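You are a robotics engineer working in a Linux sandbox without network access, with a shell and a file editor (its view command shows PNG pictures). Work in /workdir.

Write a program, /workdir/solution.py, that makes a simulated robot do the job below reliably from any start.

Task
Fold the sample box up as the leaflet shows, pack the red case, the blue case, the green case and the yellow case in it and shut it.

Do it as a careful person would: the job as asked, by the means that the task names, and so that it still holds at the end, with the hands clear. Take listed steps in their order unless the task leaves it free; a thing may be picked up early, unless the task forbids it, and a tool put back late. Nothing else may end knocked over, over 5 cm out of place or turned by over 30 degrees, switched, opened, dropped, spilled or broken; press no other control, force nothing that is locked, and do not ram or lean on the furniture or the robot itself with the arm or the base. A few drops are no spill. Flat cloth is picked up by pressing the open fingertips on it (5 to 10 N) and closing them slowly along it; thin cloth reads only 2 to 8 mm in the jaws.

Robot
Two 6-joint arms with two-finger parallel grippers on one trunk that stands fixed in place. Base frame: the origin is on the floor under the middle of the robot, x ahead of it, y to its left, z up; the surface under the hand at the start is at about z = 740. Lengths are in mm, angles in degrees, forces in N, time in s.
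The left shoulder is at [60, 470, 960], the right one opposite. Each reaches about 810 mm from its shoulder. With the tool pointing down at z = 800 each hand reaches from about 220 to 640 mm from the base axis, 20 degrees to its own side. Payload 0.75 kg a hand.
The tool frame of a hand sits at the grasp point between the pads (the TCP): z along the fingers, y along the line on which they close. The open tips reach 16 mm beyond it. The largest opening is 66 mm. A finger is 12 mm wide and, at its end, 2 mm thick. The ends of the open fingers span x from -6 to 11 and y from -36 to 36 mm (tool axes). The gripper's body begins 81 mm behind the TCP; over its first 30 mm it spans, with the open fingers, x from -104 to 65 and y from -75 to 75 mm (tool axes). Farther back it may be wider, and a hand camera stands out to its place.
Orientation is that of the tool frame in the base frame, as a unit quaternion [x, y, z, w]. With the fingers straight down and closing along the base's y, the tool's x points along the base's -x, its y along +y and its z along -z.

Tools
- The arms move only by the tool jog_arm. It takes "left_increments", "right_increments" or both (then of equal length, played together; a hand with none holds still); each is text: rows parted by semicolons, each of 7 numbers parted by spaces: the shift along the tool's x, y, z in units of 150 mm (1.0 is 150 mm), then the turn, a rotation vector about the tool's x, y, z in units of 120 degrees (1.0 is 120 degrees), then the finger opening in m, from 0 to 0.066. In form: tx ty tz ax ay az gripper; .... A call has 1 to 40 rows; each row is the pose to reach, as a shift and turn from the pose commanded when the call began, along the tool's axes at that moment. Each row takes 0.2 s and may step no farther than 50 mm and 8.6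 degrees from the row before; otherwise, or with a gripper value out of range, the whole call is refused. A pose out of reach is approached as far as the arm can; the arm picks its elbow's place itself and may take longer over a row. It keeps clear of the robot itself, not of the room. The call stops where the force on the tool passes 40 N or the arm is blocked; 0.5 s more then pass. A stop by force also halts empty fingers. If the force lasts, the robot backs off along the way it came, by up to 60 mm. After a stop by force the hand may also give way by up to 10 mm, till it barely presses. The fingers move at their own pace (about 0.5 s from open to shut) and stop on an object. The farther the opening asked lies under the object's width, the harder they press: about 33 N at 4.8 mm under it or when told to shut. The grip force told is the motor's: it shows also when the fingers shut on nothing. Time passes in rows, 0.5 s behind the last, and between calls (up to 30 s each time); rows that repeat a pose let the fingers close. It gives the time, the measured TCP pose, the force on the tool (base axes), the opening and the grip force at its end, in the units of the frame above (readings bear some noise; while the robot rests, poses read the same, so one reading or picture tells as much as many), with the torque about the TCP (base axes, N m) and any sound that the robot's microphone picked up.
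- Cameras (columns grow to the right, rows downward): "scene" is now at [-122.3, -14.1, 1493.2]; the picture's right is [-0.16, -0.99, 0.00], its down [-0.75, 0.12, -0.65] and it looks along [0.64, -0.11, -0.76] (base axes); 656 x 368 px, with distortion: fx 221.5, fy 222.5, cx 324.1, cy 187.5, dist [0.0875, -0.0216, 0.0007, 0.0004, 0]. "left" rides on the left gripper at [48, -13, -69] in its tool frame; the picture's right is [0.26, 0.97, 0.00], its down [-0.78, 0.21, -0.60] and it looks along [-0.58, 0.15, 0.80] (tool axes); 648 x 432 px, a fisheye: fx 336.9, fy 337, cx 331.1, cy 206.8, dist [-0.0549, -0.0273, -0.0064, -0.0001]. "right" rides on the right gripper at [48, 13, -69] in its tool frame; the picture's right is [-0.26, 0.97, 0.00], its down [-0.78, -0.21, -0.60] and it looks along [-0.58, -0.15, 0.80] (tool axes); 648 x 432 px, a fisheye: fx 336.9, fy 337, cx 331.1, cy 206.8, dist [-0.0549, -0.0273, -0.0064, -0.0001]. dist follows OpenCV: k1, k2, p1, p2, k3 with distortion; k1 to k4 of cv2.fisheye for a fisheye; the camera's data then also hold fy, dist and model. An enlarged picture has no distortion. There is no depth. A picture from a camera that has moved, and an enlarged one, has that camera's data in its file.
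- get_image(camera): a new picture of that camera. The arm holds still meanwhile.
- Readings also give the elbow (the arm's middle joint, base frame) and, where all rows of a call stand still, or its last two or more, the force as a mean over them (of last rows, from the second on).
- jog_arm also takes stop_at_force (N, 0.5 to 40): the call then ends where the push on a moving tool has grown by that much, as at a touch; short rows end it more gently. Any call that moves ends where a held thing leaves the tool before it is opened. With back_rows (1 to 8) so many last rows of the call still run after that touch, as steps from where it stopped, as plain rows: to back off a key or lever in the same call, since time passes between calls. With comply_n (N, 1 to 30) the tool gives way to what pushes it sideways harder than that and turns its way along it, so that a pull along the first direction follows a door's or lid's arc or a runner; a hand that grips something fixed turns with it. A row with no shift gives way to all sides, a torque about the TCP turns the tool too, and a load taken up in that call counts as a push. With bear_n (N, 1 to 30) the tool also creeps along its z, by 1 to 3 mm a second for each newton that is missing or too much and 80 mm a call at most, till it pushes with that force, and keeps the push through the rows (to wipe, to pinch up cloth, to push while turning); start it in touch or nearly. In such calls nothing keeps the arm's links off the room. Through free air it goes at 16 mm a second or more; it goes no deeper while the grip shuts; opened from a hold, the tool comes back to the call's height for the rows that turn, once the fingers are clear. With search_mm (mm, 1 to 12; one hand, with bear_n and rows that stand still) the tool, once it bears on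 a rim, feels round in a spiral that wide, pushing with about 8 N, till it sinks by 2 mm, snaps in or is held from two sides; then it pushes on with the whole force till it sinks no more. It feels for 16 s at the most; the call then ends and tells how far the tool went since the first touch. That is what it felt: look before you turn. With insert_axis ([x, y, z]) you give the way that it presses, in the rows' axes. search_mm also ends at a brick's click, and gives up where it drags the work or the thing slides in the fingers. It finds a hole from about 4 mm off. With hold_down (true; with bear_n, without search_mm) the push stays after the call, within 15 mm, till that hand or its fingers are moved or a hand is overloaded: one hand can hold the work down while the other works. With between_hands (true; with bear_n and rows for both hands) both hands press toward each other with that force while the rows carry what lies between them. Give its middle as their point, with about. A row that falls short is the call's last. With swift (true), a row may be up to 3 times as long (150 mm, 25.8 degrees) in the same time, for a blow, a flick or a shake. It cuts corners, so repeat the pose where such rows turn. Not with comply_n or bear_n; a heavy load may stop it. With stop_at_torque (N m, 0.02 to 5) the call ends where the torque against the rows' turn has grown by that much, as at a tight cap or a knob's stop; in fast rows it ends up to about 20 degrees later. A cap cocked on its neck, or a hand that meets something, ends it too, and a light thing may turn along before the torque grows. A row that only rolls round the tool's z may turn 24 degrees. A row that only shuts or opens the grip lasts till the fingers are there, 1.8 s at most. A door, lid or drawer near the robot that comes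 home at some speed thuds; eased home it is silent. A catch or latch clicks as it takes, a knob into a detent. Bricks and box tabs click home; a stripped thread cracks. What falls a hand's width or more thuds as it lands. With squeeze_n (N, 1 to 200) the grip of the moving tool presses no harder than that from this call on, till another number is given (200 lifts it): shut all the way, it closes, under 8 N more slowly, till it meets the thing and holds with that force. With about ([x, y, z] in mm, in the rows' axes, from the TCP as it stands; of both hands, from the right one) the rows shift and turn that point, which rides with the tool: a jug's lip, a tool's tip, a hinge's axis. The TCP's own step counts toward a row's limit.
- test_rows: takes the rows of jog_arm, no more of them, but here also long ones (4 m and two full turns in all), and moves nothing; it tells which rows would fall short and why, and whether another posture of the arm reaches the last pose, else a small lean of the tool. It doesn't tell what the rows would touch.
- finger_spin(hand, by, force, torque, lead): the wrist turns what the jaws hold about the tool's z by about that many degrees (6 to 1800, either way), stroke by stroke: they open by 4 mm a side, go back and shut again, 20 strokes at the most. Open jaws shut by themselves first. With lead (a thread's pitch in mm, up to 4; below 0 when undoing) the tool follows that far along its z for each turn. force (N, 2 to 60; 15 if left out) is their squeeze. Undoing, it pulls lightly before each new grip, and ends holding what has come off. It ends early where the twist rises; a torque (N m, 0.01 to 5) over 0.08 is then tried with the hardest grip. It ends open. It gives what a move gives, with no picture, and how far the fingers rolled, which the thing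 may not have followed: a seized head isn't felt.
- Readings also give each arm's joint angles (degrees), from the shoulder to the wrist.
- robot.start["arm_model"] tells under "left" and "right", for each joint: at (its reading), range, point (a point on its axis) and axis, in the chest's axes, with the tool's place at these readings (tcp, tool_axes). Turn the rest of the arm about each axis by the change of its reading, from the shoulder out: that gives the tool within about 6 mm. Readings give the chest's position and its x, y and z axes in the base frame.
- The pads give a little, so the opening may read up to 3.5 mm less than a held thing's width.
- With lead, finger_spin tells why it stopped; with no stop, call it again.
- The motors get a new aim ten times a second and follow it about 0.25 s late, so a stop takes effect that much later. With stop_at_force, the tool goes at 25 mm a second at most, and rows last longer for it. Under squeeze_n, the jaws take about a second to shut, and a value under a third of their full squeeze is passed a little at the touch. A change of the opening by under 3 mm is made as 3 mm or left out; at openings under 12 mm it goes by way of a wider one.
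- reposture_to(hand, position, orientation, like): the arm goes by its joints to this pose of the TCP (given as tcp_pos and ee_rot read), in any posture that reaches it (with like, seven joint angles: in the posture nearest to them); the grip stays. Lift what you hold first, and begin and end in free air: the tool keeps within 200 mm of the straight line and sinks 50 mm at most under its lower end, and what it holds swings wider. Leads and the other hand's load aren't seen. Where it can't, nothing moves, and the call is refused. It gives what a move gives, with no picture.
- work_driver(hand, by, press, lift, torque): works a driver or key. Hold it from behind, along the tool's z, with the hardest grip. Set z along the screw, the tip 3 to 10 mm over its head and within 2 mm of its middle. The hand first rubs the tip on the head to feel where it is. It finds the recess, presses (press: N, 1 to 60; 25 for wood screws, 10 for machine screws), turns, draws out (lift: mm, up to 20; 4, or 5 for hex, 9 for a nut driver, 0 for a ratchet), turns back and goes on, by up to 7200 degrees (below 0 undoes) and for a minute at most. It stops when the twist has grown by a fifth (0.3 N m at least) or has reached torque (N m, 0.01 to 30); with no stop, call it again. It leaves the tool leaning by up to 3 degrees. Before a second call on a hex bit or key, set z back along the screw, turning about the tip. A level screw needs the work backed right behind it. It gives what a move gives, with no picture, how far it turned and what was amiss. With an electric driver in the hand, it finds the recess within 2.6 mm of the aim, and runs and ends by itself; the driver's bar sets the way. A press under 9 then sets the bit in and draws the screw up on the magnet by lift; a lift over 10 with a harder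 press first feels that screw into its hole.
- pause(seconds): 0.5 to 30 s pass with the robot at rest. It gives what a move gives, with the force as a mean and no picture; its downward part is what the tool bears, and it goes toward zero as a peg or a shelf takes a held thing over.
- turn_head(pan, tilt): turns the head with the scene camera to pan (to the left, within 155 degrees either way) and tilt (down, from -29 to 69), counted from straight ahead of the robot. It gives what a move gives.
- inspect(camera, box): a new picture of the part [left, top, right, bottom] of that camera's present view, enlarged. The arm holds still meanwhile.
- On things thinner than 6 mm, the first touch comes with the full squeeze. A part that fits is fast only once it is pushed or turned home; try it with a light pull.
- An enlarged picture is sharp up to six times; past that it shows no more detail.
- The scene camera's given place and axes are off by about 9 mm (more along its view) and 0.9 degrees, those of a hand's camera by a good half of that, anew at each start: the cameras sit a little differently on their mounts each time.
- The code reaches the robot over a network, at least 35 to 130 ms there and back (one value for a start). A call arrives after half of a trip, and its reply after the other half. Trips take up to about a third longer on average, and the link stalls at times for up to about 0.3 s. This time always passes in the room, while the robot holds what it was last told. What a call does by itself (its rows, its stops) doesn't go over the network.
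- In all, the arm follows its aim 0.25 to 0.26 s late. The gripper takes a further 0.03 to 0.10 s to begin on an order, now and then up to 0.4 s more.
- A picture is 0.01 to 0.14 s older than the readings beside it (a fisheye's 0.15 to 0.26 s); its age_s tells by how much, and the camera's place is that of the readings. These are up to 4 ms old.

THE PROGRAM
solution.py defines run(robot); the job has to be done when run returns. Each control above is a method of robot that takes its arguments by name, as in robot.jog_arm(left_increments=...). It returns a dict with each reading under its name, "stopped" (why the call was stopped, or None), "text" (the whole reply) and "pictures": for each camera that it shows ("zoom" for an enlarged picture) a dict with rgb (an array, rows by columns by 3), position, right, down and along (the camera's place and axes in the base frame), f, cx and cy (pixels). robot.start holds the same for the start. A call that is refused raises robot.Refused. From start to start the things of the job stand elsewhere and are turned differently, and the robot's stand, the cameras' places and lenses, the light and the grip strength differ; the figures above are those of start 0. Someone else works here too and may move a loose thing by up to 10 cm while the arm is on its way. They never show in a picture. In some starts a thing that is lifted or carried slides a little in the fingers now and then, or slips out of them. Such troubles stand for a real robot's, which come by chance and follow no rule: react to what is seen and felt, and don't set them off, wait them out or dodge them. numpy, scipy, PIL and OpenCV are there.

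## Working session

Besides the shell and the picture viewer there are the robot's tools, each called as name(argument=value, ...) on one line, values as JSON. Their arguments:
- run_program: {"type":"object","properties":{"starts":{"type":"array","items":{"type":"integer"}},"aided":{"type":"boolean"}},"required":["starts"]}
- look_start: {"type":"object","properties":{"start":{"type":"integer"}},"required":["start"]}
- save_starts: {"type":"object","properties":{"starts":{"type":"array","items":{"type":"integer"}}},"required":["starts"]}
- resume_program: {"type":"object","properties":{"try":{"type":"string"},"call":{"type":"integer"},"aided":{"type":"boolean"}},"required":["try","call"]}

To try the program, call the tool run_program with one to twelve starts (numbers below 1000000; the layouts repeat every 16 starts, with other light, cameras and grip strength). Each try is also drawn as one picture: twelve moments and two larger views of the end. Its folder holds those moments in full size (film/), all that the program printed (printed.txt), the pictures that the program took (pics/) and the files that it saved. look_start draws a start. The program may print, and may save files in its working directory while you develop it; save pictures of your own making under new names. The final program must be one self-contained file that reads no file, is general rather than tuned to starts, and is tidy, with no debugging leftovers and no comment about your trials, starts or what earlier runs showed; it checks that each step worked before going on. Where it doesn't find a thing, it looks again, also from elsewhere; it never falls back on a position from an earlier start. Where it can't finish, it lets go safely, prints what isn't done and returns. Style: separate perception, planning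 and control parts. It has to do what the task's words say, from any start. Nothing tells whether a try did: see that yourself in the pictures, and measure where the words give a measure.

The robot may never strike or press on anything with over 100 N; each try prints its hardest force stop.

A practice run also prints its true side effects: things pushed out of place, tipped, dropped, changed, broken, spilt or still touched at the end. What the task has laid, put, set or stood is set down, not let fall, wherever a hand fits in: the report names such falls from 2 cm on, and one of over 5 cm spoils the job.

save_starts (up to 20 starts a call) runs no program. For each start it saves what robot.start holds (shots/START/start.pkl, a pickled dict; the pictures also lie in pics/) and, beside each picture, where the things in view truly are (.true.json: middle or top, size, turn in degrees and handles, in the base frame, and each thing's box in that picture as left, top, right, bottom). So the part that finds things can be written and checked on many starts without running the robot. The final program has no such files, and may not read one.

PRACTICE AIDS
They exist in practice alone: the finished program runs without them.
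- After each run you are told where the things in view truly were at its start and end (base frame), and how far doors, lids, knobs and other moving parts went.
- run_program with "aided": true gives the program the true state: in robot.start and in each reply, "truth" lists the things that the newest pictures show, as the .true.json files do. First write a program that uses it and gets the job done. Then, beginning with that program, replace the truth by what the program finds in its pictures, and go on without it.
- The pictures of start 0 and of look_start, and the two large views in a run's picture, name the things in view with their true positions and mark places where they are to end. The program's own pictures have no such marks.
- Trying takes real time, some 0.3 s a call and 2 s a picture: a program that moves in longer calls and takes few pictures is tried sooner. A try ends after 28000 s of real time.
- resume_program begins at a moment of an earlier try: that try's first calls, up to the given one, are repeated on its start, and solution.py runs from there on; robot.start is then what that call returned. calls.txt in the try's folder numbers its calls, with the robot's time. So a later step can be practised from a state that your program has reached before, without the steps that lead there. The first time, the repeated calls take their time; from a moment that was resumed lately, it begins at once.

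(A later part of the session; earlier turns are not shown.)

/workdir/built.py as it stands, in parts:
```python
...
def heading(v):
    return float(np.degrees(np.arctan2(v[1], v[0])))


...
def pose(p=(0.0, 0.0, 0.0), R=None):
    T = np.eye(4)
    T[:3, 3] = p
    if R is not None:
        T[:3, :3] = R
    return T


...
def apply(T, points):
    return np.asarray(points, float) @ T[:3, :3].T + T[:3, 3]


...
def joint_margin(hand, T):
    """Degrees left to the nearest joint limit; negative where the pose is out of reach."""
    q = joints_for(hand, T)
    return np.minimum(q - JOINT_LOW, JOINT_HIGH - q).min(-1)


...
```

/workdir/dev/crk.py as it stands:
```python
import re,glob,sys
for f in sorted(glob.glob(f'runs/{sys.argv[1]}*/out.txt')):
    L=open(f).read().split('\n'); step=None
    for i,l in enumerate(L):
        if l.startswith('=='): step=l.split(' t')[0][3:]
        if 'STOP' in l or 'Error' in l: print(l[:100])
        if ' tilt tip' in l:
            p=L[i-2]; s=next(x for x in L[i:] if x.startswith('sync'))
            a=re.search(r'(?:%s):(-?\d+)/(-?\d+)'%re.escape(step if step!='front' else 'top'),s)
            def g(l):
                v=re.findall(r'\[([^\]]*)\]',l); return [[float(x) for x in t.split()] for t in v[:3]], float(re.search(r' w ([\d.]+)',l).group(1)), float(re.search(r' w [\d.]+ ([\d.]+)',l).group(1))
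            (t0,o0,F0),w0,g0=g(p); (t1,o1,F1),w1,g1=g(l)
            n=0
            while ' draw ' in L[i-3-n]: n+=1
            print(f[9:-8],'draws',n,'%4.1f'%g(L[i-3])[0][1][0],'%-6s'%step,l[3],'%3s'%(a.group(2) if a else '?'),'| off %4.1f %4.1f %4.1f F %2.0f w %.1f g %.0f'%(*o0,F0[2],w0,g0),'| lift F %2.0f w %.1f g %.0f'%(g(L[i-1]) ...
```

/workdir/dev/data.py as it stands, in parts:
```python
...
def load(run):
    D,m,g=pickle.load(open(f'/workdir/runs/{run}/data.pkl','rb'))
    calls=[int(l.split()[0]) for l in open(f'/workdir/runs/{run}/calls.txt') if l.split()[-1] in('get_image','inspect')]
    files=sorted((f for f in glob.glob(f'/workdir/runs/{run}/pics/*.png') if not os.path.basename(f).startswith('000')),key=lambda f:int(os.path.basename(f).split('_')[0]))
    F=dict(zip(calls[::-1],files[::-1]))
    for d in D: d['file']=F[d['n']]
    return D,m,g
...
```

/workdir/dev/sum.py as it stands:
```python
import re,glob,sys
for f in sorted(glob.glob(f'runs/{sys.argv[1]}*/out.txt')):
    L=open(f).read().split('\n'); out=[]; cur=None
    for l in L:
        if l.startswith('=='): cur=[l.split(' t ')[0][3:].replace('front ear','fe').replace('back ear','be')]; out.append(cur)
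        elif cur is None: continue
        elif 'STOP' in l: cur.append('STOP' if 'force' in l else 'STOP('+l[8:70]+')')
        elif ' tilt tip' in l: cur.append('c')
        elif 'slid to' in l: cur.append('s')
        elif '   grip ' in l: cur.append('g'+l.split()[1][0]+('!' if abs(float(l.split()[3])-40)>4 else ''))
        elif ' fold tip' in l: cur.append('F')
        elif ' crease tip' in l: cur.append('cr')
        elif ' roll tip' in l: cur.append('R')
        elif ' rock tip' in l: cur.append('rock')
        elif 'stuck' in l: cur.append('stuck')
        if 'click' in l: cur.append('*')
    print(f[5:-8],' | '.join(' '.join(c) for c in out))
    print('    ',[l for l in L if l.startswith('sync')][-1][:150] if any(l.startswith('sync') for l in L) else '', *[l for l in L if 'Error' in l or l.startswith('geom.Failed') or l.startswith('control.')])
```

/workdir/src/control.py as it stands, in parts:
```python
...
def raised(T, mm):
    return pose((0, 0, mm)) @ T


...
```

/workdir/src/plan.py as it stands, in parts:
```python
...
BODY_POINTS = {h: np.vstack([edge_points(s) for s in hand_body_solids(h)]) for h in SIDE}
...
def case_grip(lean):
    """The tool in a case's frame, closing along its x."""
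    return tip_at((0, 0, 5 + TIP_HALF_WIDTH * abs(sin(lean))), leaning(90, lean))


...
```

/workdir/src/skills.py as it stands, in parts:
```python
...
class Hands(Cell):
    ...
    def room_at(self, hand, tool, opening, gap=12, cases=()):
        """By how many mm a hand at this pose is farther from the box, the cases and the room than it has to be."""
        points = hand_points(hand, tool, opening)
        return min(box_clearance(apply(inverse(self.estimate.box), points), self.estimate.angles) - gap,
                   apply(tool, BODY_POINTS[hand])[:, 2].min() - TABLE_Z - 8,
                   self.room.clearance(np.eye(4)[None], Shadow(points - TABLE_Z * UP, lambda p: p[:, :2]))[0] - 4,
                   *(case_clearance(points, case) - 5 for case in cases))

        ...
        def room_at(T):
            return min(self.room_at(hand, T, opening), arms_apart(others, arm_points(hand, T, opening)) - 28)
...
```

run_program(starts=[48,49,51,54,62], aided=true)

```text
start 48: the program ran to its end; ended at 2244 s after 1353 calls; force stops 1, the hardest at 46 N; side effects: none; picture: runs/111_start48/film.png
truly, at the start (base frame, mm): sample box middle [300.0, 25.0, 741.0], turned 32.0 degrees; red case middle [375.0, -298.0, 749.0], turned -1.0 degrees; sample box inside top [299.0, 26.0, 743.0], turned 32.0 degrees; blue case middle [406.0, -189.0, 749.0], turned 119.0 degrees; green case middle [337.0, 344.0, 749.0], turned 80.0 degrees; yellow case middle [562.0, 287.0, 749.0], turned -151.0 degrees; sample box wall top middle [367.0, -81.0, 741.0], turned to -0.0 degrees (shut 90.0, open 0.0); sample box front wall middle [353.0, -59.0, 741.0], turned to -0.0 degrees (shut 90.0, open 0.0); sample box inner wall middle [381.0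, -103.0, 741.0], turned to 0.0 degrees (shut 90.0, open 0.0); sample box left front ear middle [258.0, -122.0, 741.0], turned to -0.0 degrees (shut 90.0, open 0.0); sample box right front ear middle [451.0, 0.0, 741.0], turned to -0.0 degrees (shut 90.0, open 0.0); sample box left side middle [204.0, -36.0, 741.0], turned to 0.0 degrees (shut 90.0, open 0.0); sample box right side middle [397.0, 86.0, 741.0], turned to 0.0 degrees (shut 90.0, open 0.0); sample box right back ear middle [344.0, 169.0, 741.0], turned to 0.0 degrees (shut 90.0, open 0.0); sample box right lid wing middle [283.0, 246.0, 741.0], turned to 0.0 degrees (shut 90.0, open 0.0); sample box back wall middle [247.0, 109.0, 741.0], turned to -0.0 degrees (shut 90.0, open 0.0)
truly, at the end (base frame, mm): yellow case middle [370.0, -65.0, 752.0], turned 100.0 degrees; sample box wall top middle [428.0, -158.0, 787.0], turned to 88.4 degrees (shut 90.0, open 0.0); sample box front wall middle [428.0, -161.0, 764.0], turned to 89.3 degrees (shut 90.0, open 0.0); sample box lid flap middle [426.0, -149.0, 775.0], turned to 88.6 degrees (shut 90.0, open 0.0); sample box inner wall middle [427.0, -154.0, 765.0], turned to 90.7 degrees (shut 90.0, open 0.0); sample box left lid wing middle [330.0, -96.0, 773.0], turned to 93.6 degrees (shut 90.0, open 0.0); sample box left side middle [325.0, -100.0, 764.0], turned to 89.1 degrees (shut 90.0, open 0.0); notebook middle [666.0, 540.0, 774.0], turned -95.0 degrees; sample box lid middle [414.0, -78.0, 790.0], turned to 90.3 degrees (shut 90.0, open 0.0); stack of paper middle [671.0, 550.0, 756.0], turned -88.0 degrees; letter tray middle [666.0, 550.0, 772.0], turned -89.0 degrees
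truly, parts that move: sample box wall top turns from 90 (shut) to 0 (open) degrees: -0 at the start, -0 to 98 on the way, 88.4 at the end; sample box front wall turns from 90 (shut) to 0 (open) degrees: -0 at the start, -0.2 to 90.6 on the way, 89.3 at the end; sample box inner wall turns from 90 (shut) to 0 (open) degrees: 0 at the start, -0.1 to 110.1 on the way, 90.7 at the end; sample box left front ear turns from 90 (shut) to 0 (open) degrees: -0 at the start, -23 to 144.4 on the way, 89.6 at the end; sample box right front ear turns from 90 (shut) to 0 (open) degrees: -0 at the start, -18.9 to 136.8 on the way, 89.6 at the end; sample box left side turns from 90 (shut) to 0 (open) degrees: 0 at the start, 0 to 144.4 on the way, 89.1 at the end; sample box right side turns from 90 (shut) to 0 (open) degrees: 0 at the start, -0.1 to 144.7 on the way, 91.2 at the end; sample box right back ear turns from 90 (shut) to 0 (open) degrees: 0 at the start, -19.3 to 154.2 on the way, 90 at the end

start 49: the program ran to its end; ended at 1552 s after 913 calls; force stops 0; side effects: none; picture: runs/111_start49/film.png
truly, at the start (base frame, mm): sample box middle [341.0, -53.0, 741.0], turned -37.0 degrees; red case middle [380.0, -303.0, 749.0], turned -148.0 degrees; sample box inside top [342.0, -51.0, 743.0], turned -37.0 degrees; blue case middle [480.0, -311.0, 749.0], turned 79.0 degrees; green case middle [368.0, 307.0, 749.0], turned 86.0 degrees; yellow case middle [473.0, 311.0, 749.0], turned 93.0 degrees; sample box front wall middle [281.0, -132.0, 741.0], turned to -0.0 degrees (shut 90.0, open 0.0); sample box wall top middle [266.0, -153.0, 741.0], turned to -0.0 degrees (shut 90.0, open 0.0); sample box right front ear middle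 [371.0, -202.0, 741.0], turned to -0.0 degrees (shut 90.0, open 0.0); sample box inner wall middle [251.0, -173.0, 741.0], turned to 0.0 degrees (shut 90.0, open 0.0); sample box left lid wing middle [375.0, 167.0, 741.0], turned to 0.0 degrees (shut 90.0, open 0.0); sample box left back ear middle [309.0, 95.0, 741.0], turned to 0.0 degrees (shut 90.0, open 0.0); sample box right side middle [432.0, -121.0, 741.0], turned to 0.0 degrees (shut 90.0, open 0.0); sample box left front ear middle [189.0, -66.0, 741.0], turned to -0.0 degrees (shut 90.0, open 0.0); sample box lid middle [457.0, 102.0, 741.0], turned to 0.0 degrees (shut 90.0, open 0.0); sample box left side middle [249.0, 16.0, 741.0], turned to 0.0 degrees (shut 90.0, open 0.0)
truly, at the end (base frame, mm): sample box middle [352.0, -22.0, 741.0], turned -12.0 degrees; red case middle [383.0, -56.0, 752.0], turned 167.0 degrees; blue case middle [312.0, -34.0, 752.0], turned 77.0 degrees; green case middle [397.0, 2.0, 752.0], turned 78.0 degrees; yellow case middle [323.0, 20.0, 752.0], turned 78.0 degrees; sample box wall top middle [337.0, -94.0, 787.0], turned to 88.3 degrees (shut 90.0, open 0.0); sample box front wall middle [337.0, -98.0, 764.0], turned to 89.3 degrees (shut 90.0, open 0.0); sample box inner wall middle [338.0, -91.0, 765.0], turned to 90.8 degrees (shut 90.0, open 0.0); sample box lid flap middle [339.0, -86.0, 764.0], turned to 85.2 degrees (shut 90.0, open 0.0); notebook middle [666.0, 540.0, 774.0], turned -95.0 degrees; sample box left back ear middle [302.0, 63.0, 764.0], turned to 89.4 degrees (shut 90.0, open 0.0); sample box back wall middle [368.0, 54.0, 764.0], turned to 87.4 degrees (shut 90.0, open 0.0); stack of paper middle [671.0, 550.0, 756.0], turned -88.0 degrees
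truly, parts that move: sample box front wall turns from 90 (shut) to 0 (open) degrees: -0 at the start, -0.2 to 90.6 on the way, 89.3 at the end; sample box wall top turns from 90 (shut) to 0 (open) degrees: -0 at the start, -0 to 97.2 on the way, 88.3 at the end; sample box right front ear turns from 90 (shut) to 0 (open) degrees: -0 at the start, -17.8 to 139.3 on the way, 89.6 at the end; sample box inner wall turns from 90 (shut) to 0 (open) degrees: 0 at the start, 0 to 113.1 on the way, 90.8 at the end; sample box left lid wing turns from 90 (shut) to 0 (open) degrees: 0 at the start, 0 to 162.6 on the way, 95.9 at the end; sample box left back ear turns from 90 (shut) to 0 (open) degrees: 0 at the start, -34.8 to 151.7 on the way, 89.4 at the end; sample box right side turns from 90 (shut) to 0 (open) degrees: 0 at the start, 0 to 144.3 on the way, 89.4 at the end; sample box left front ear turns from 90 (shut) to 0 (open) degrees: -0 at the start, -34.8 to 139.5 on the way, 89.6 at the end

start 51: the program ran to its end; ended at 1478 s after 849 calls; force stops 0; side effects: none; picture: runs/111_start51/film.png
truly, at the start (base frame, mm): sample box middle [318.0, -70.0, 741.0], turned 12.0 degrees; red case middle [396.0, -299.0, 749.0], turned 48.0 degrees; sample box inside top [317.0, -68.0, 743.0], turned 12.0 degrees; blue case middle [315.0, -323.0, 749.0], turned -133.0 degrees; green case middle [308.0, 295.0, 749.0], turned 113.0 degrees; yellow case middle [446.0, 325.0, 749.0], turned 104.0 degrees; sample box inner wall middle [350.0, -217.0, 741.0], turned to 0.0 degrees (shut 90.0, open 0.0); sample box wall top middle [345.0, -192.0, 741.0], turned to -0.0 degrees (shut 90.0, open 0.0); sample box front wall middle [339.0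, -167.0, 741.0], turned to -0.0 degrees (shut 90.0, open 0.0); sample box right front ear middle [451.0, -144.0, 741.0], turned to -0.0 degrees (shut 90.0, open 0.0); sample box right lid wing middle [377.0, 144.0, 741.0], turned to 0.0 degrees (shut 90.0, open 0.0); sample box lid middle [276.0, 119.0, 741.0], turned to 0.0 degrees (shut 90.0, open 0.0); sample box right back ear middle [408.0, 51.0, 741.0], turned to 0.0 degrees (shut 90.0, open 0.0); sample box back wall middle [296.0, 27.0, 741.0], turned to -0.0 degrees (shut 90.0, open 0.0); sample box lid flap middle [257.0, 207.0, 741.0], turned to 0.0 degrees (shut 90.0, open 0.0); sample box left front ear middle [228.0, -194.0, 741.0], turned to -0.0 degrees (shut 90.0, open 0.0)
truly, at the end (base frame, mm): yellow case middle [317.0, -74.0, 752.0], turned 94.0 degrees; sample box wall top middle [365.0, -172.0, 787.0], turned to 88.5 degrees (shut 90.0, open 0.0); sample box front wall middle [365.0, -175.0, 764.0], turned to 89.3 degrees (shut 90.0, open 0.0); sample box inner wall middle [365.0, -168.0, 765.0], turned to 90.6 degrees (shut 90.0, open 0.0); sample box lid flap middle [364.0, -163.0, 765.0], turned to 85.5 degrees (shut 90.0, open 0.0); sample box left side middle [267.0, -107.0, 764.0], turned to 89.4 degrees (shut 90.0, open 0.0); sample box left lid wing middle [272.0, -102.0, 767.0], turned to 92.2 degrees (shut 90.0, open 0.0); sample box lid middle [358.0, -92.0, 785.0], turned to 94.1 degrees (shut 90.0, open 0.0); sample box right lid wing middle [441.0, -86.0, 768.0], turned to 101.4 degrees (shut 90.0, open 0.0); sample box right side middle [449.0, -90.0, 764.0], turned to 91.3 degrees (shut 90.0, open 0.0); notebook middle [666.0, 540.0, 774.0], turned -95.0 degrees
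truly, parts that move: sample box inner wall turns from 90 (shut) to 0 (open) degrees: 0 at the start, 0 to 110.4 on the way, 90.6 at the end; sample box wall top turns from 90 (shut) to 0 (open) degrees: -0 at the start, -0 to 97.9 on the way, 88.5 at the end; sample box front wall turns from 90 (shut) to 0 (open) degrees: -0 at the start, -0.2 to 90.6 on the way, 89.3 at the end; sample box right front ear turns from 90 (shut) to 0 (open) degrees: -0 at the start, -27.8 to 139.2 on the way, 89.6 at the end; sample box right lid wing turns from 90 (shut) to 0 (open) degrees: 0 at the start, 0 to 172 on the way, 101.4 at the end; sample box lid turns from 90 (shut) to 0 (open) degrees: 0 at the start, -0.8 to 94.1 on the way, 94.1 at the end; sample box right back ear turns from 90 (shut) to 0 (open) degrees: 0 at the start, -27.8 to 155.7 on the way, 89.4 at the end; sample box back wall turns from 90 (shut) to 0 (open) degrees: -0 at the start, -0.2 to 90.6 on the way, 87.4 at the end

start 54: the program ran to its end; ended at 1881 s after 1172 calls; force stops 0; side effects: none; picture: runs/111_start54/film.png
truly, at the start (base frame, mm): sample box middle [411.0, -74.0, 741.0], turned 29.0 degrees; red case middle [455.0, -388.0, 749.0], turned 10.0 degrees; sample box inside top [410.0, -72.0, 743.0], turned 29.0 degrees; blue case middle [613.0, -345.0, 749.0], turned -150.0 degrees; green case middle [548.0, 344.0, 749.0], turned -155.0 degrees; yellow case middle [569.0, 172.0, 749.0], turned -6.0 degrees; sample box lid middle [316.0, 95.0, 741.0], turned to -0.0 degrees (shut 90.0, open 0.0); sample box back wall middle [362.0, 13.0, 741.0], turned to -0.0 degrees (shut 90.0, open 0.0); sample box right lid wing middle [405.0, 148.0, 741.0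], turned to 0.0 degrees (shut 90.0, open 0.0); sample box left front ear middle [362.0, -218.0, 741.0], turned to -0.0 degrees (shut 90.0, open 0.0); sample box right back ear middle [462.0, 68.0, 741.0], turned to 0.0 degrees (shut 90.0, open 0.0); sample box lid flap middle [272.0, 173.0, 741.0], turned to 0.0 degrees (shut 90.0, open 0.0); sample box left lid wing middle [224.0, 46.0, 741.0], turned to 0.0 degrees (shut 90.0, open 0.0); sample box left back ear middle [263.0, -44.0, 741.0], turned to 0.0 degrees (shut 90.0, open 0.0); sample box inner wall middle [485.0, -205.0, 741.0], turned to 0.0 degrees (shut 90.0, open 0.0); sample box wall top middle [472.0, -183.0, 741.0], turned to -0.0 degrees (shut 90.0, open 0.0)
truly, at the end (base frame, mm): sample box middle [422.0, -68.0, 741.0], turned 7.0 degrees; red case middle [468.0, -84.0, 752.0], turned 12.0 degrees; blue case middle [389.0, -91.0, 752.0], turned -83.0 degrees; yellow case middle [379.0, -42.0, 752.0], turned -81.0 degrees; sample box wall top middle [431.0, -141.0, 787.0], turned to 88.9 degrees (shut 90.0, open 0.0); sample box front wall middle [431.0, -144.0, 764.0], turned to 89.3 degrees (shut 90.0, open 0.0); sample box inner wall middle [431.0, -137.0, 765.0], turned to 90.2 degrees (shut 90.0, open 0.0); sample box lid flap middle [430.0, -133.0, 768.0], turned to 86.8 degrees (shut 90.0, open 0.0); sample box left side middle [331.0, -79.0, 764.0], turned to 89.1 degrees (shut 90.0, open 0.0); sample box left lid wing middle [337.0, -74.0, 769.0], turned to 94.5 degrees (shut 90.0, open 0.0); sample box lid middle [422.0, -61.0, 787.0], turned to 92.7 degrees (shut 90.0, open 0.0)
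truly, parts that move: sample box lid turns from 90 (shut) to 0 (open) degrees: -0 at the start, -1 to 92.7 on the way, 92.7 at the end; sample box back wall turns from 90 (shut) to 0 (open) degrees: -0 at the start, -0.5 to 90.6 on the way, 87.2 at the end; sample box right lid wing turns from 90 (shut) to 0 (open) degrees: 0 at the start, 0 to 172 on the way, 100.7 at the end; sample box left front ear turns from 90 (shut) to 0 (open) degrees: -0 at the start, -14.6 to 137.1 on the way, 89.6 at the end; sample box right back ear turns from 90 (shut) to 0 (open) degrees: 0 at the start, -27.9 to 155.3 on the way, 89.4 at the end; sample box lid flap turns from 90 (shut) to 0 (open) degrees: 0 at the start, 0 to 119.7 on the way, 86.8 at the end; sample box left lid wing turns from 90 (shut) to 0 (open) degrees: 0 at the start, 0 to 160.7 on the way, 94.5 at the end; sample box left back ear turns from 90 (shut) to 0 (open) degrees: 0 at the start, -14.9 to 157 on the way, 91.4 at the end

start 62: the program ran to its end; ended at 841 s after 517 calls; force stops 0; side effects: none; picture: runs/111_start62/film.png
truly, at the start (base frame, mm): sample box middle [399.0, 67.0, 741.0], turned 13.0 degrees; red case middle [485.0, -226.0, 749.0], turned -149.0 degrees; sample box inside top [399.0, 68.0, 743.0], turned 13.0 degrees; blue case middle [599.0, -217.0, 749.0], turned 70.0 degrees; green case middle [741.0, 383.0, 749.0], turned 92.0 degrees; yellow case middle [542.0, 337.0, 749.0], turned 125.0 degrees; sample box left front ear middle [310.0, -57.0, 741.0], turned to -0.0 degrees (shut 90.0, open 0.0); sample box inner wall middle [432.0, -80.0, 741.0], turned to 0.0 degrees (shut 90.0, open 0.0); sample box wall top middle [426.0, -55.0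, 741.0], turned to -0.0 degrees (shut 90.0, open 0.0); sample box front wall middle [421.0, -30.0, 741.0], turned to -0.0 degrees (shut 90.0, open 0.0); sample box left side middle [288.0, 42.0, 741.0], turned to 0.0 degrees (shut 90.0, open 0.0); sample box lid middle [357.0, 255.0, 741.0], turned to 0.0 degrees (shut 90.0, open 0.0); sample box back wall middle [377.0, 164.0, 741.0], turned to -0.0 degrees (shut 90.0, open 0.0); sample box left lid wing middle [255.0, 236.0, 741.0], turned to 0.0 degrees (shut 90.0, open 0.0); sample box right front ear middle [532.0, -8.0, 741.0], turned to -0.0 degrees (shut 90.0, open 0.0); sample box right lid wing middle [458.0, 281.0, 741.0], turned to 0.0 degrees (shut 90.0, open 0.0)
truly, at the end (base frame, mm): sample box middle [363.0, 26.0, 741.0], turned -1.0 degrees; red case middle [397.0, -2.0, 752.0], turned 179.0 degrees; sample box inside top [363.0, 28.0, 743.0], turned -1.0 degrees; blue case middle [324.0, -1.0, 752.0], turned 89.0 degrees; green case middle [741.0, 383.0, 749.0], turned 92.0 degrees; yellow case middle [542.0, 337.0, 749.0], turned 125.0 degrees; sample box lid flap middle [367.0, 309.0, 742.0], turned to 0.3 degrees (shut 90.0, open 0.0); sample box left lid wing middle [262.0, 224.0, 742.0], turned to 0.6 degrees (shut 90.0, open 0.0); sample box lid middle [366.0, 219.0, 742.0], turned to -0.0 degrees (shut 90.0, open 0.0); sample box right lid wing middle [470.0, 220.0, 742.0], turned to 0.4 degrees (shut 90.0, open 0.0); sample box back wall middle [364.0, 125.0, 742.0], turned to 0.0 degrees (shut 90.0, open 0.0); sample box left back ear middle [298.0, 100.0, 764.0], turned to 91.5 degrees (shut 90.0, open 0.0); sample box right back ear middle [429.0, 99.0, 763.0], turned to 87.9 degrees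 (shut 90.0, open 0.0); sample box wall top middle [362.0, -47.0, 787.0], turned to 88.7 degrees (shut 90.0, open 0.0)
truly, parts that move: sample box left front ear turns from 90 (shut) to 0 (open) degrees: -0 at the start, -27.1 to 140.6 on the way, 89.6 at the end; sample box inner wall turns from 90 (shut) to 0 (open) degrees: 0 at the start, -0.1 to 109.7 on the way, 90.4 at the end; sample box wall top turns from 90 (shut) to 0 (open) degrees: -0 at the start, -0 to 97 on the way, 88.7 at the end; sample box front wall turns from 90 (shut) to 0 (open) degrees: -0 at the start, -0.3 to 90.6 on the way, 89.4 at the end; sample box left side turns from 90 (shut) to 0 (open) degrees: 0 at the start, 0 to 145.9 on the way, 89.2 at the end; sample box lid turns from 90 (shut) to 0 (open) degrees: 0 at the start, -0.1 to 0.4 on the way, -0 at the end; sample box back wall turns from 90 (shut) to 0 (open) degrees: -0 at the start, -0.1 to 0.4 on the way, 0 at the end; sample box left lid wing turns from 90 (shut) to 0 (open) degrees: 0 at the start, 0 to 0.7 on the way, 0.6 at the end
```

```bash
cd /workdir; python3 dev/sum.py 111
```

```text
111_start48 side+ c F | side- gb STOP(a pose was out of reach) STOP(a pose was out of reach) STOP(a pose was out of reach) STOP(a pose was out of reach) STOP(a pose was out of reach) STOP(a pose was out of reach) STOP(a pose was out of reach) STOP(a pose was out of reach) STOP(a pose was out of reach) s c F | be+ F | be- F | fe+ s s s s s F | fe- F | front c gr cr R rock * | red gr | blue gb | green gg | yellow gy | wing- s c s F | wing+ c STOP(a pose was out of reach) F | flap c c F | lid F F
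     sync 1353 [417. -82.  10.] err [-3.5  4.7 -0.8]  top:104/88 inner:84/91 back:87/87 flap:49/89 lid:91/90
111_start49 side+ c F | side- s c F | be+ gg gy s F | be- F | fe+ F | fe- s F | front c cr R rock rock * | red gr | blue gb | green gg | yellow gy | wing- c F | wing+ s c c F | flap c F | lid F F
     sync 913 [349. -22. -11.] err [ 0.  -0.9  0.4]  lid:95/94 back:87/87 flap:86/85
111_start51 side+ c F | side- s c F | be+ s F | be- s F | fe+ F | fe- F | front c gb cr R * | red gr | blue gb | green gg | yellow gy | wing- s c F | wing+ s c F | flap c F | lid F F
     sync 849 [366. -95.   5.] err [ 0.7  0.4 -0.3]  top:102/88 lid:93/94 back:90/87 flap:50/86
111_start54 side+ s s c F | side- c F | be+ s F | be- F | fe+ F | fe- F | front c cr R * | red gr | blue gb | green gg | yellow gy | wing- s c c c c c c c c c c c F | wing+ s s c c F | flap c F | lid F F
     sync 1172 [427. -64.   7.] err [ 1.8 -0.6 -0.6]  lid:94/93 back:87/87 flap:72/87
111_start62 side+ c F | side- c c F | be+ F | be- F | fe+ s s F | fe- F | front c cr R * | red gr | blue gb | green
     sync 517 [367.  29.  -1.] err [ 0.2 -0.2  0.6]   geom.Failed: no hand reaches the green case
```

```bash
cd /workdir; tail -12 runs/111_start48/out.txt | cut -c1-130; grep -m1 -B8 -A4 "STOP" runs/111_start48/out.txt | cut -c1-260; sed -n '/== wing+/,/== flap/p' runs/111_start48/out.txt | grep -B3 -A1 STOP | cut -c1-260; sed -n '/== front ear+/,/== front ear-/p' runs/111_start48/out.txt | grep "slid\|sync" | cut -c1-130; python3 dev/crk.py 111_start54 | grep wing
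```

```text
   r leave tip [24.3 -1.2 65.5] off [-0.7 -1.2 -1. ] F [-1.8  2.5 -1.3] w 0.0 25.9  
   l press tip [-75.3   7.1  66.4] off [ 5.7  7.1 18.7] F [2.7 0.9 0.1] w 0.0 24.5  
   l press tip [-75.7   8.8  63.2] off [ 5.3  8.8 15.6] F [2.8 1.5 1.3] w 0.0 24.9  
   l press tip [-76.5   8.7  63.1] off [ 4.5  8.7 15.5] F [ 0.5 -0.3 -0.4] w 0.0 25.0  
   l press tip [-73.8  10.2  59.1] off [ 7.2 10.2 11.5] F [1.  0.4 0.4] w 0.0 24.9  
   l press tip [-72.8  11.1  57.2] off [ 8.2 11.1  9.6] F [ 0.2 -1.5  2.4] w 0.0 25.3  
   l press tip [-72.5  11.4  56.7] off [ 8.5 11.4  9.1] F [-0.6 -0.4  2.3] w 0.0 24.4  
   l press tip [-70.5  12.1  52. ] off [10.5 12.1  4.4] F [-0.8 -0.9  2.4] w 0.0 24.5  
   l leave tip [-59.   -6.7 138.7] off [10.  -6.7 31.1] F [-3.3 -1.2 -1.5] w 0.0 24.7  
sync 1353 [417. -82.  10.] err [-3.5  4.7 -0.8]  top:104/88 inner:84/91 back:87/87 flap:49/89 lid:91/90
CHECKPOINT lid call 1353
CHECKPOINT end call 1353
sync 91 [286.  17.  32.] err [ 0.4  0.3 -0.6]  fe+:0/-5 side+:84/85 be+:0/-5
CHECKPOINT side+ call 91
== side- t 139.3
   grip blue right 39.8 [-0.3 -2.  -1.1]
   put 39.8 [-1.6  0.2 -1.7] [-0.3 -0.7  2.4]
sync 106 [286.  18.  32.] err [ 0.4  1.5 -0.6]  
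   r press tip [ -2.9 -30.8   2.1] off [-2.9 -0.8 -0.7] F [-2.5 -2.7 11.9] w 0.0 25.7  
["left hand out of reach, approached as far as the arm can: row 39 (row 39: the arm would meet the robot's body; short by 25.0 mm and 0.0 degrees)"]
   STOP a pose was out of reach
sync 130 [284.  12.  31.] err [-1.   1.5  0. ]  side-:2/0
   r press tip [ -1.7 -30.    3.4] off [-1.7  0.  -0.8] F [-0.8 -3.5 14.3] w 0.0 24.0  
["left hand out of reach, approached as far as the arm can: row 39 (row 39: the arm would meet the robot's body; short by 23.0 mm and 0.0 degrees)"]
   STOP a pose was out of reach
   l press tip [4.6 2.3 0.2] off [-0.   2.3 -1.3] F [ 2.2 -0.  22.4] w 66.0 0.5  
   l lift tip [5.5 2.  8.6] off [-0.9  2.  -0.5] F [ 0.3 -1.4 34.9] w 54.3 15.2  
['left hand out of reach, approached as far as the arm can: row 4 (row 4: joint 6 at its end (1 is at the shoulder); short by 5.0 mm and 3.0 degrees)']
   STOP a pose was out of reach
sync 1042 [411. -39.  10.] err [-2.7  1.4 -1.1]  wing+:26/27
   slid to [343.1 -22.4   8.4] for [342.5 -20. ] 7.91 2 hands
sync 487 [370. -13.  17.] err [ 0.9  1.7 -0.5]  
   slid to [347.2 -23.7   9.2] for [342.5 -20. ] 7.91 2 hands
sync 518 [367. -16.  16.] err [ 0.3  1.9 -0.8]  
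   slid to [342.  -22.1   8.1] for [342.5 -20. ] 7.91 2 hands
sync 546 [358. -16.  13.] err [0.5 2.  0. ]  
   slid to [346.1 -23.    8.9] for [342.5 -20. ] 7.91 2 hands
sync 577 [354. -18.  12.] err [-0.2  2.1 -0.4]  
   slid to [343.2 -21.8   8.4] for [342.5 -20. ] 7.91 2 hands
sync 604 [348. -19.  10.] err [-0.1  0.8 -1. ]  
sync 630 [348. -18.  10.] err [ 0.3  1.2 -1. ]  fe+:81/80
start54 draws 3 -1.9 wing-  l   1 | off -0.2 -1.8  0.4 F 24 w 65.5 g 0 | lift F 19 w 32.2 g 0 | off -4.6 F 21 w 31.1 g 0
start54 draws 3 -1.0 wing-  l   1 | off -1.7 -1.0 -0.1 F 21 w 65.5 g 0 | lift F 20 w 32.2 g 0 | off -4.9 F 20 w 30.8 g 0
start54 draws 3 -0.0 wing-  l   0 | off -0.8 -0.5 -0.1 F 24 w 65.5 g 0 | lift F 18 w 31.8 g 0 | off -4.2 F 18 w 30.4 g 0
start54 draws 4 -4.8 wing-  l   1 | off -1.3 -2.3 -0.2 F 22 w 65.1 g 0 | lift F 19 w 32.2 g 0 | off -4.2 F 22 w 30.4 g 0
start54 draws 2  0.3 wing-  l   1 | off -0.2 -1.5 -0.5 F 19 w 65.1 g 0 | lift F 20 w 33.2 g 0 | off -3.5 F 21 w 31.5 g 0
start54 draws 4 -7.5 wing-  l   1 | off -0.2 -2.7 -0.6 F 23 w 65.1 g 0 | lift F 19 w 32.5 g 1 | off -3.6 F 20 w 31.1 g 0
start54 draws 2 -0.2 wing-  l   0 | off -0.8 -0.3 -0.6 F 29 w 65.5 g 0 | lift F 15 w 31.8 g 0 | off -2.6 F 14 w 31.1 g 0
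start54 draws 2  0.1 wing-  l   1 | off -1.7 -1.2 -0.6 F 27 w 65.5 g 0 | lift F 18 w 33.9 g 0 | off -2.3 F 18 w 31.5 g 0
start54 draws 4 -2.7 wing-  l   1 | off -2.1 -1.8 -0.2 F 25 w 65.5 g 0 | lift F 17 w 32.5 g 1 | off -5.2 F 19 w 31.1 g 0
start54 draws 2 -1.8 wing-  l   3 | off -0.0 -1.5 -0.9 F 19 w 65.5 g 0 | lift F 20 w 35.7 g 0 | off -3.6 F 22 w 30.4 g 0
start54 draws 2 -2.0 wing-  l  23 | off -0.8 -1.4 -1.0 F 27 w 65.5 g 0 | lift F 24 w 45.5 g 10 | off  7.6 F 25 w 39.5 g 8
start54 draws 2  0.3 wing+  l  10 | off  0.2  2.2 -1.9 F 21 w 65.5 g 0 | lift F 17 w 42.3 g 7 | off -1.6 F 19 w 29.7 g 0
start54 draws 3 -1.7 wing+  l  25 | off  0.7  2.3 -1.2 F 24 w 65.1 g 0 | lift F 18 w 45.8 g 6 | off  1.4 F 17 w 34.3 g 5
```

```bash
cd /workdir; tail -26 runs/111_start48/out.txt | head -15 | cut -c1-130; cat > dev/q1.py <<'E'
import sys,pickle; sys.path.insert(0,'/workdir/src')
from skills import *
np.set_printoptions(precision=1, suppress=True, linewidth=170)
c,n=pickle.load(open('/workdir/runs/111_start62/cp_end.pkl','rb'))
case=c.room.cases['green']; print(case[:3,3],heading(case[:,0]))
for lean in (20,-20,35,-35,50,-50):
  for q in (0,90,180,270):
    T=case@pose(R=rz(q))@case_grip(lean)
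    m=[joint_margin('left',P) for P in (T,raised(T,65),T@pose((0,0,-60)))]
    if min(m)>-10: print(lean,q,np.array(m),np.array([c.room_at('left',P,58,4) for P in (T,raised(T,65),T@pose((0,0,-60)))]),apply(T,BODY_POINTS['left'])[:,2].min()-740)
D=c.room.distances; im=np.dstack([np.clip(D*2+60,0,255)]*3).astype('u1'); im[D<0]=(0,0,255)
for k,T in c.room.cases.items(): cv2.circle(im,(int((T[1,3]-MAP_Y[0])/4),int((T[0,3]-MAP_X[0])/4)),5,(0,255,0),1)
im=cv2.resize(im[::-1,::-1],None,fx=2,fy=2)
import glob
p=cv2.imread(sorted(glob.glob('/workdir/runs/111_start62/pics/*scene.png'))[-1]); cv2.imwrite('/workdir/s.png',np.vstack([im[:,:656],p]))
E
python3 dev/q1.py
```

```text
sync 1307 [421. -84.  10.] err [ 0.   0.7 -0.4]  top:107/88 fe-:99/90 back:84/91 lid:53/45
   lid short 24.16
sync 1313 [421. -84.  11.] err [0.  1.7 0.2]  inner:79/91 back:84/91 flap:50/64 lid:54/48
   lid short 23.04
sync 1319 [421. -84.  11.] err [0.  0.7 0.2]  back:84/91 flap:47/64 lid:54/52
   lid short 22.88
sync 1325 [421. -84.  11.] err [0.  0.7 0.2]  back:84/91 lid:53/57
   lid short 23.36
   r brace tip [-11.   -0.6  50.7] off [ 2.  -0.6 -1.8] F [ 3.6 -2.  -0.7] w 0.0 25.8  
   l tuck tip [-57.2  -0.9  75.3] off [ 1.1 -1.  28.2] F [2.5 1.7 6.1] w 0.0 24.8  
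   l tuck tip [-57.7  -1.2  74.2] off [ 0.6 -1.3 31.1] F [6.2 2.  8.3] w 0.0 24.3  
   l tuck tip [-58.8  -1.1  71.1] off [-0.5 -1.3 32. ] F [5.  1.4 8.1] w 0.0 25.3  
   l tuck tip [-58.8  -1.1  66.1] off [-0.4 -1.3 31. ] F [ 3.2 -0.2  7.8] w 0.0 24.8  
   l tuck tip [-58.4  -1.   59.1] off [-0.1 -1.1 28. ] F [ 2.7 -0.4  5.8] w 0.0 24.7  
   r leave tip [24.3 -1.2 65.5] off [-0.7 -1.2 -1. ] F [-1.8  2.5 -1.3] w 0.0 25.9  
[748.2 387.1 740. ] 0.0
35 270 [ 3.4  9.9 16.8] [30.6 40.4 34. ] 38.64853617195615
-35 90 [4.5 3.1 6.8] [23.5 38.  34. ] 31.457585523708076
50 270 [ 0.4  4.8 -0.5] [ 4. 34. 34.] 12.035634850475958
-50 90 [-0.3  3.7 -0.3] [-14.6  34.   24. ] -6.593039567983169
```

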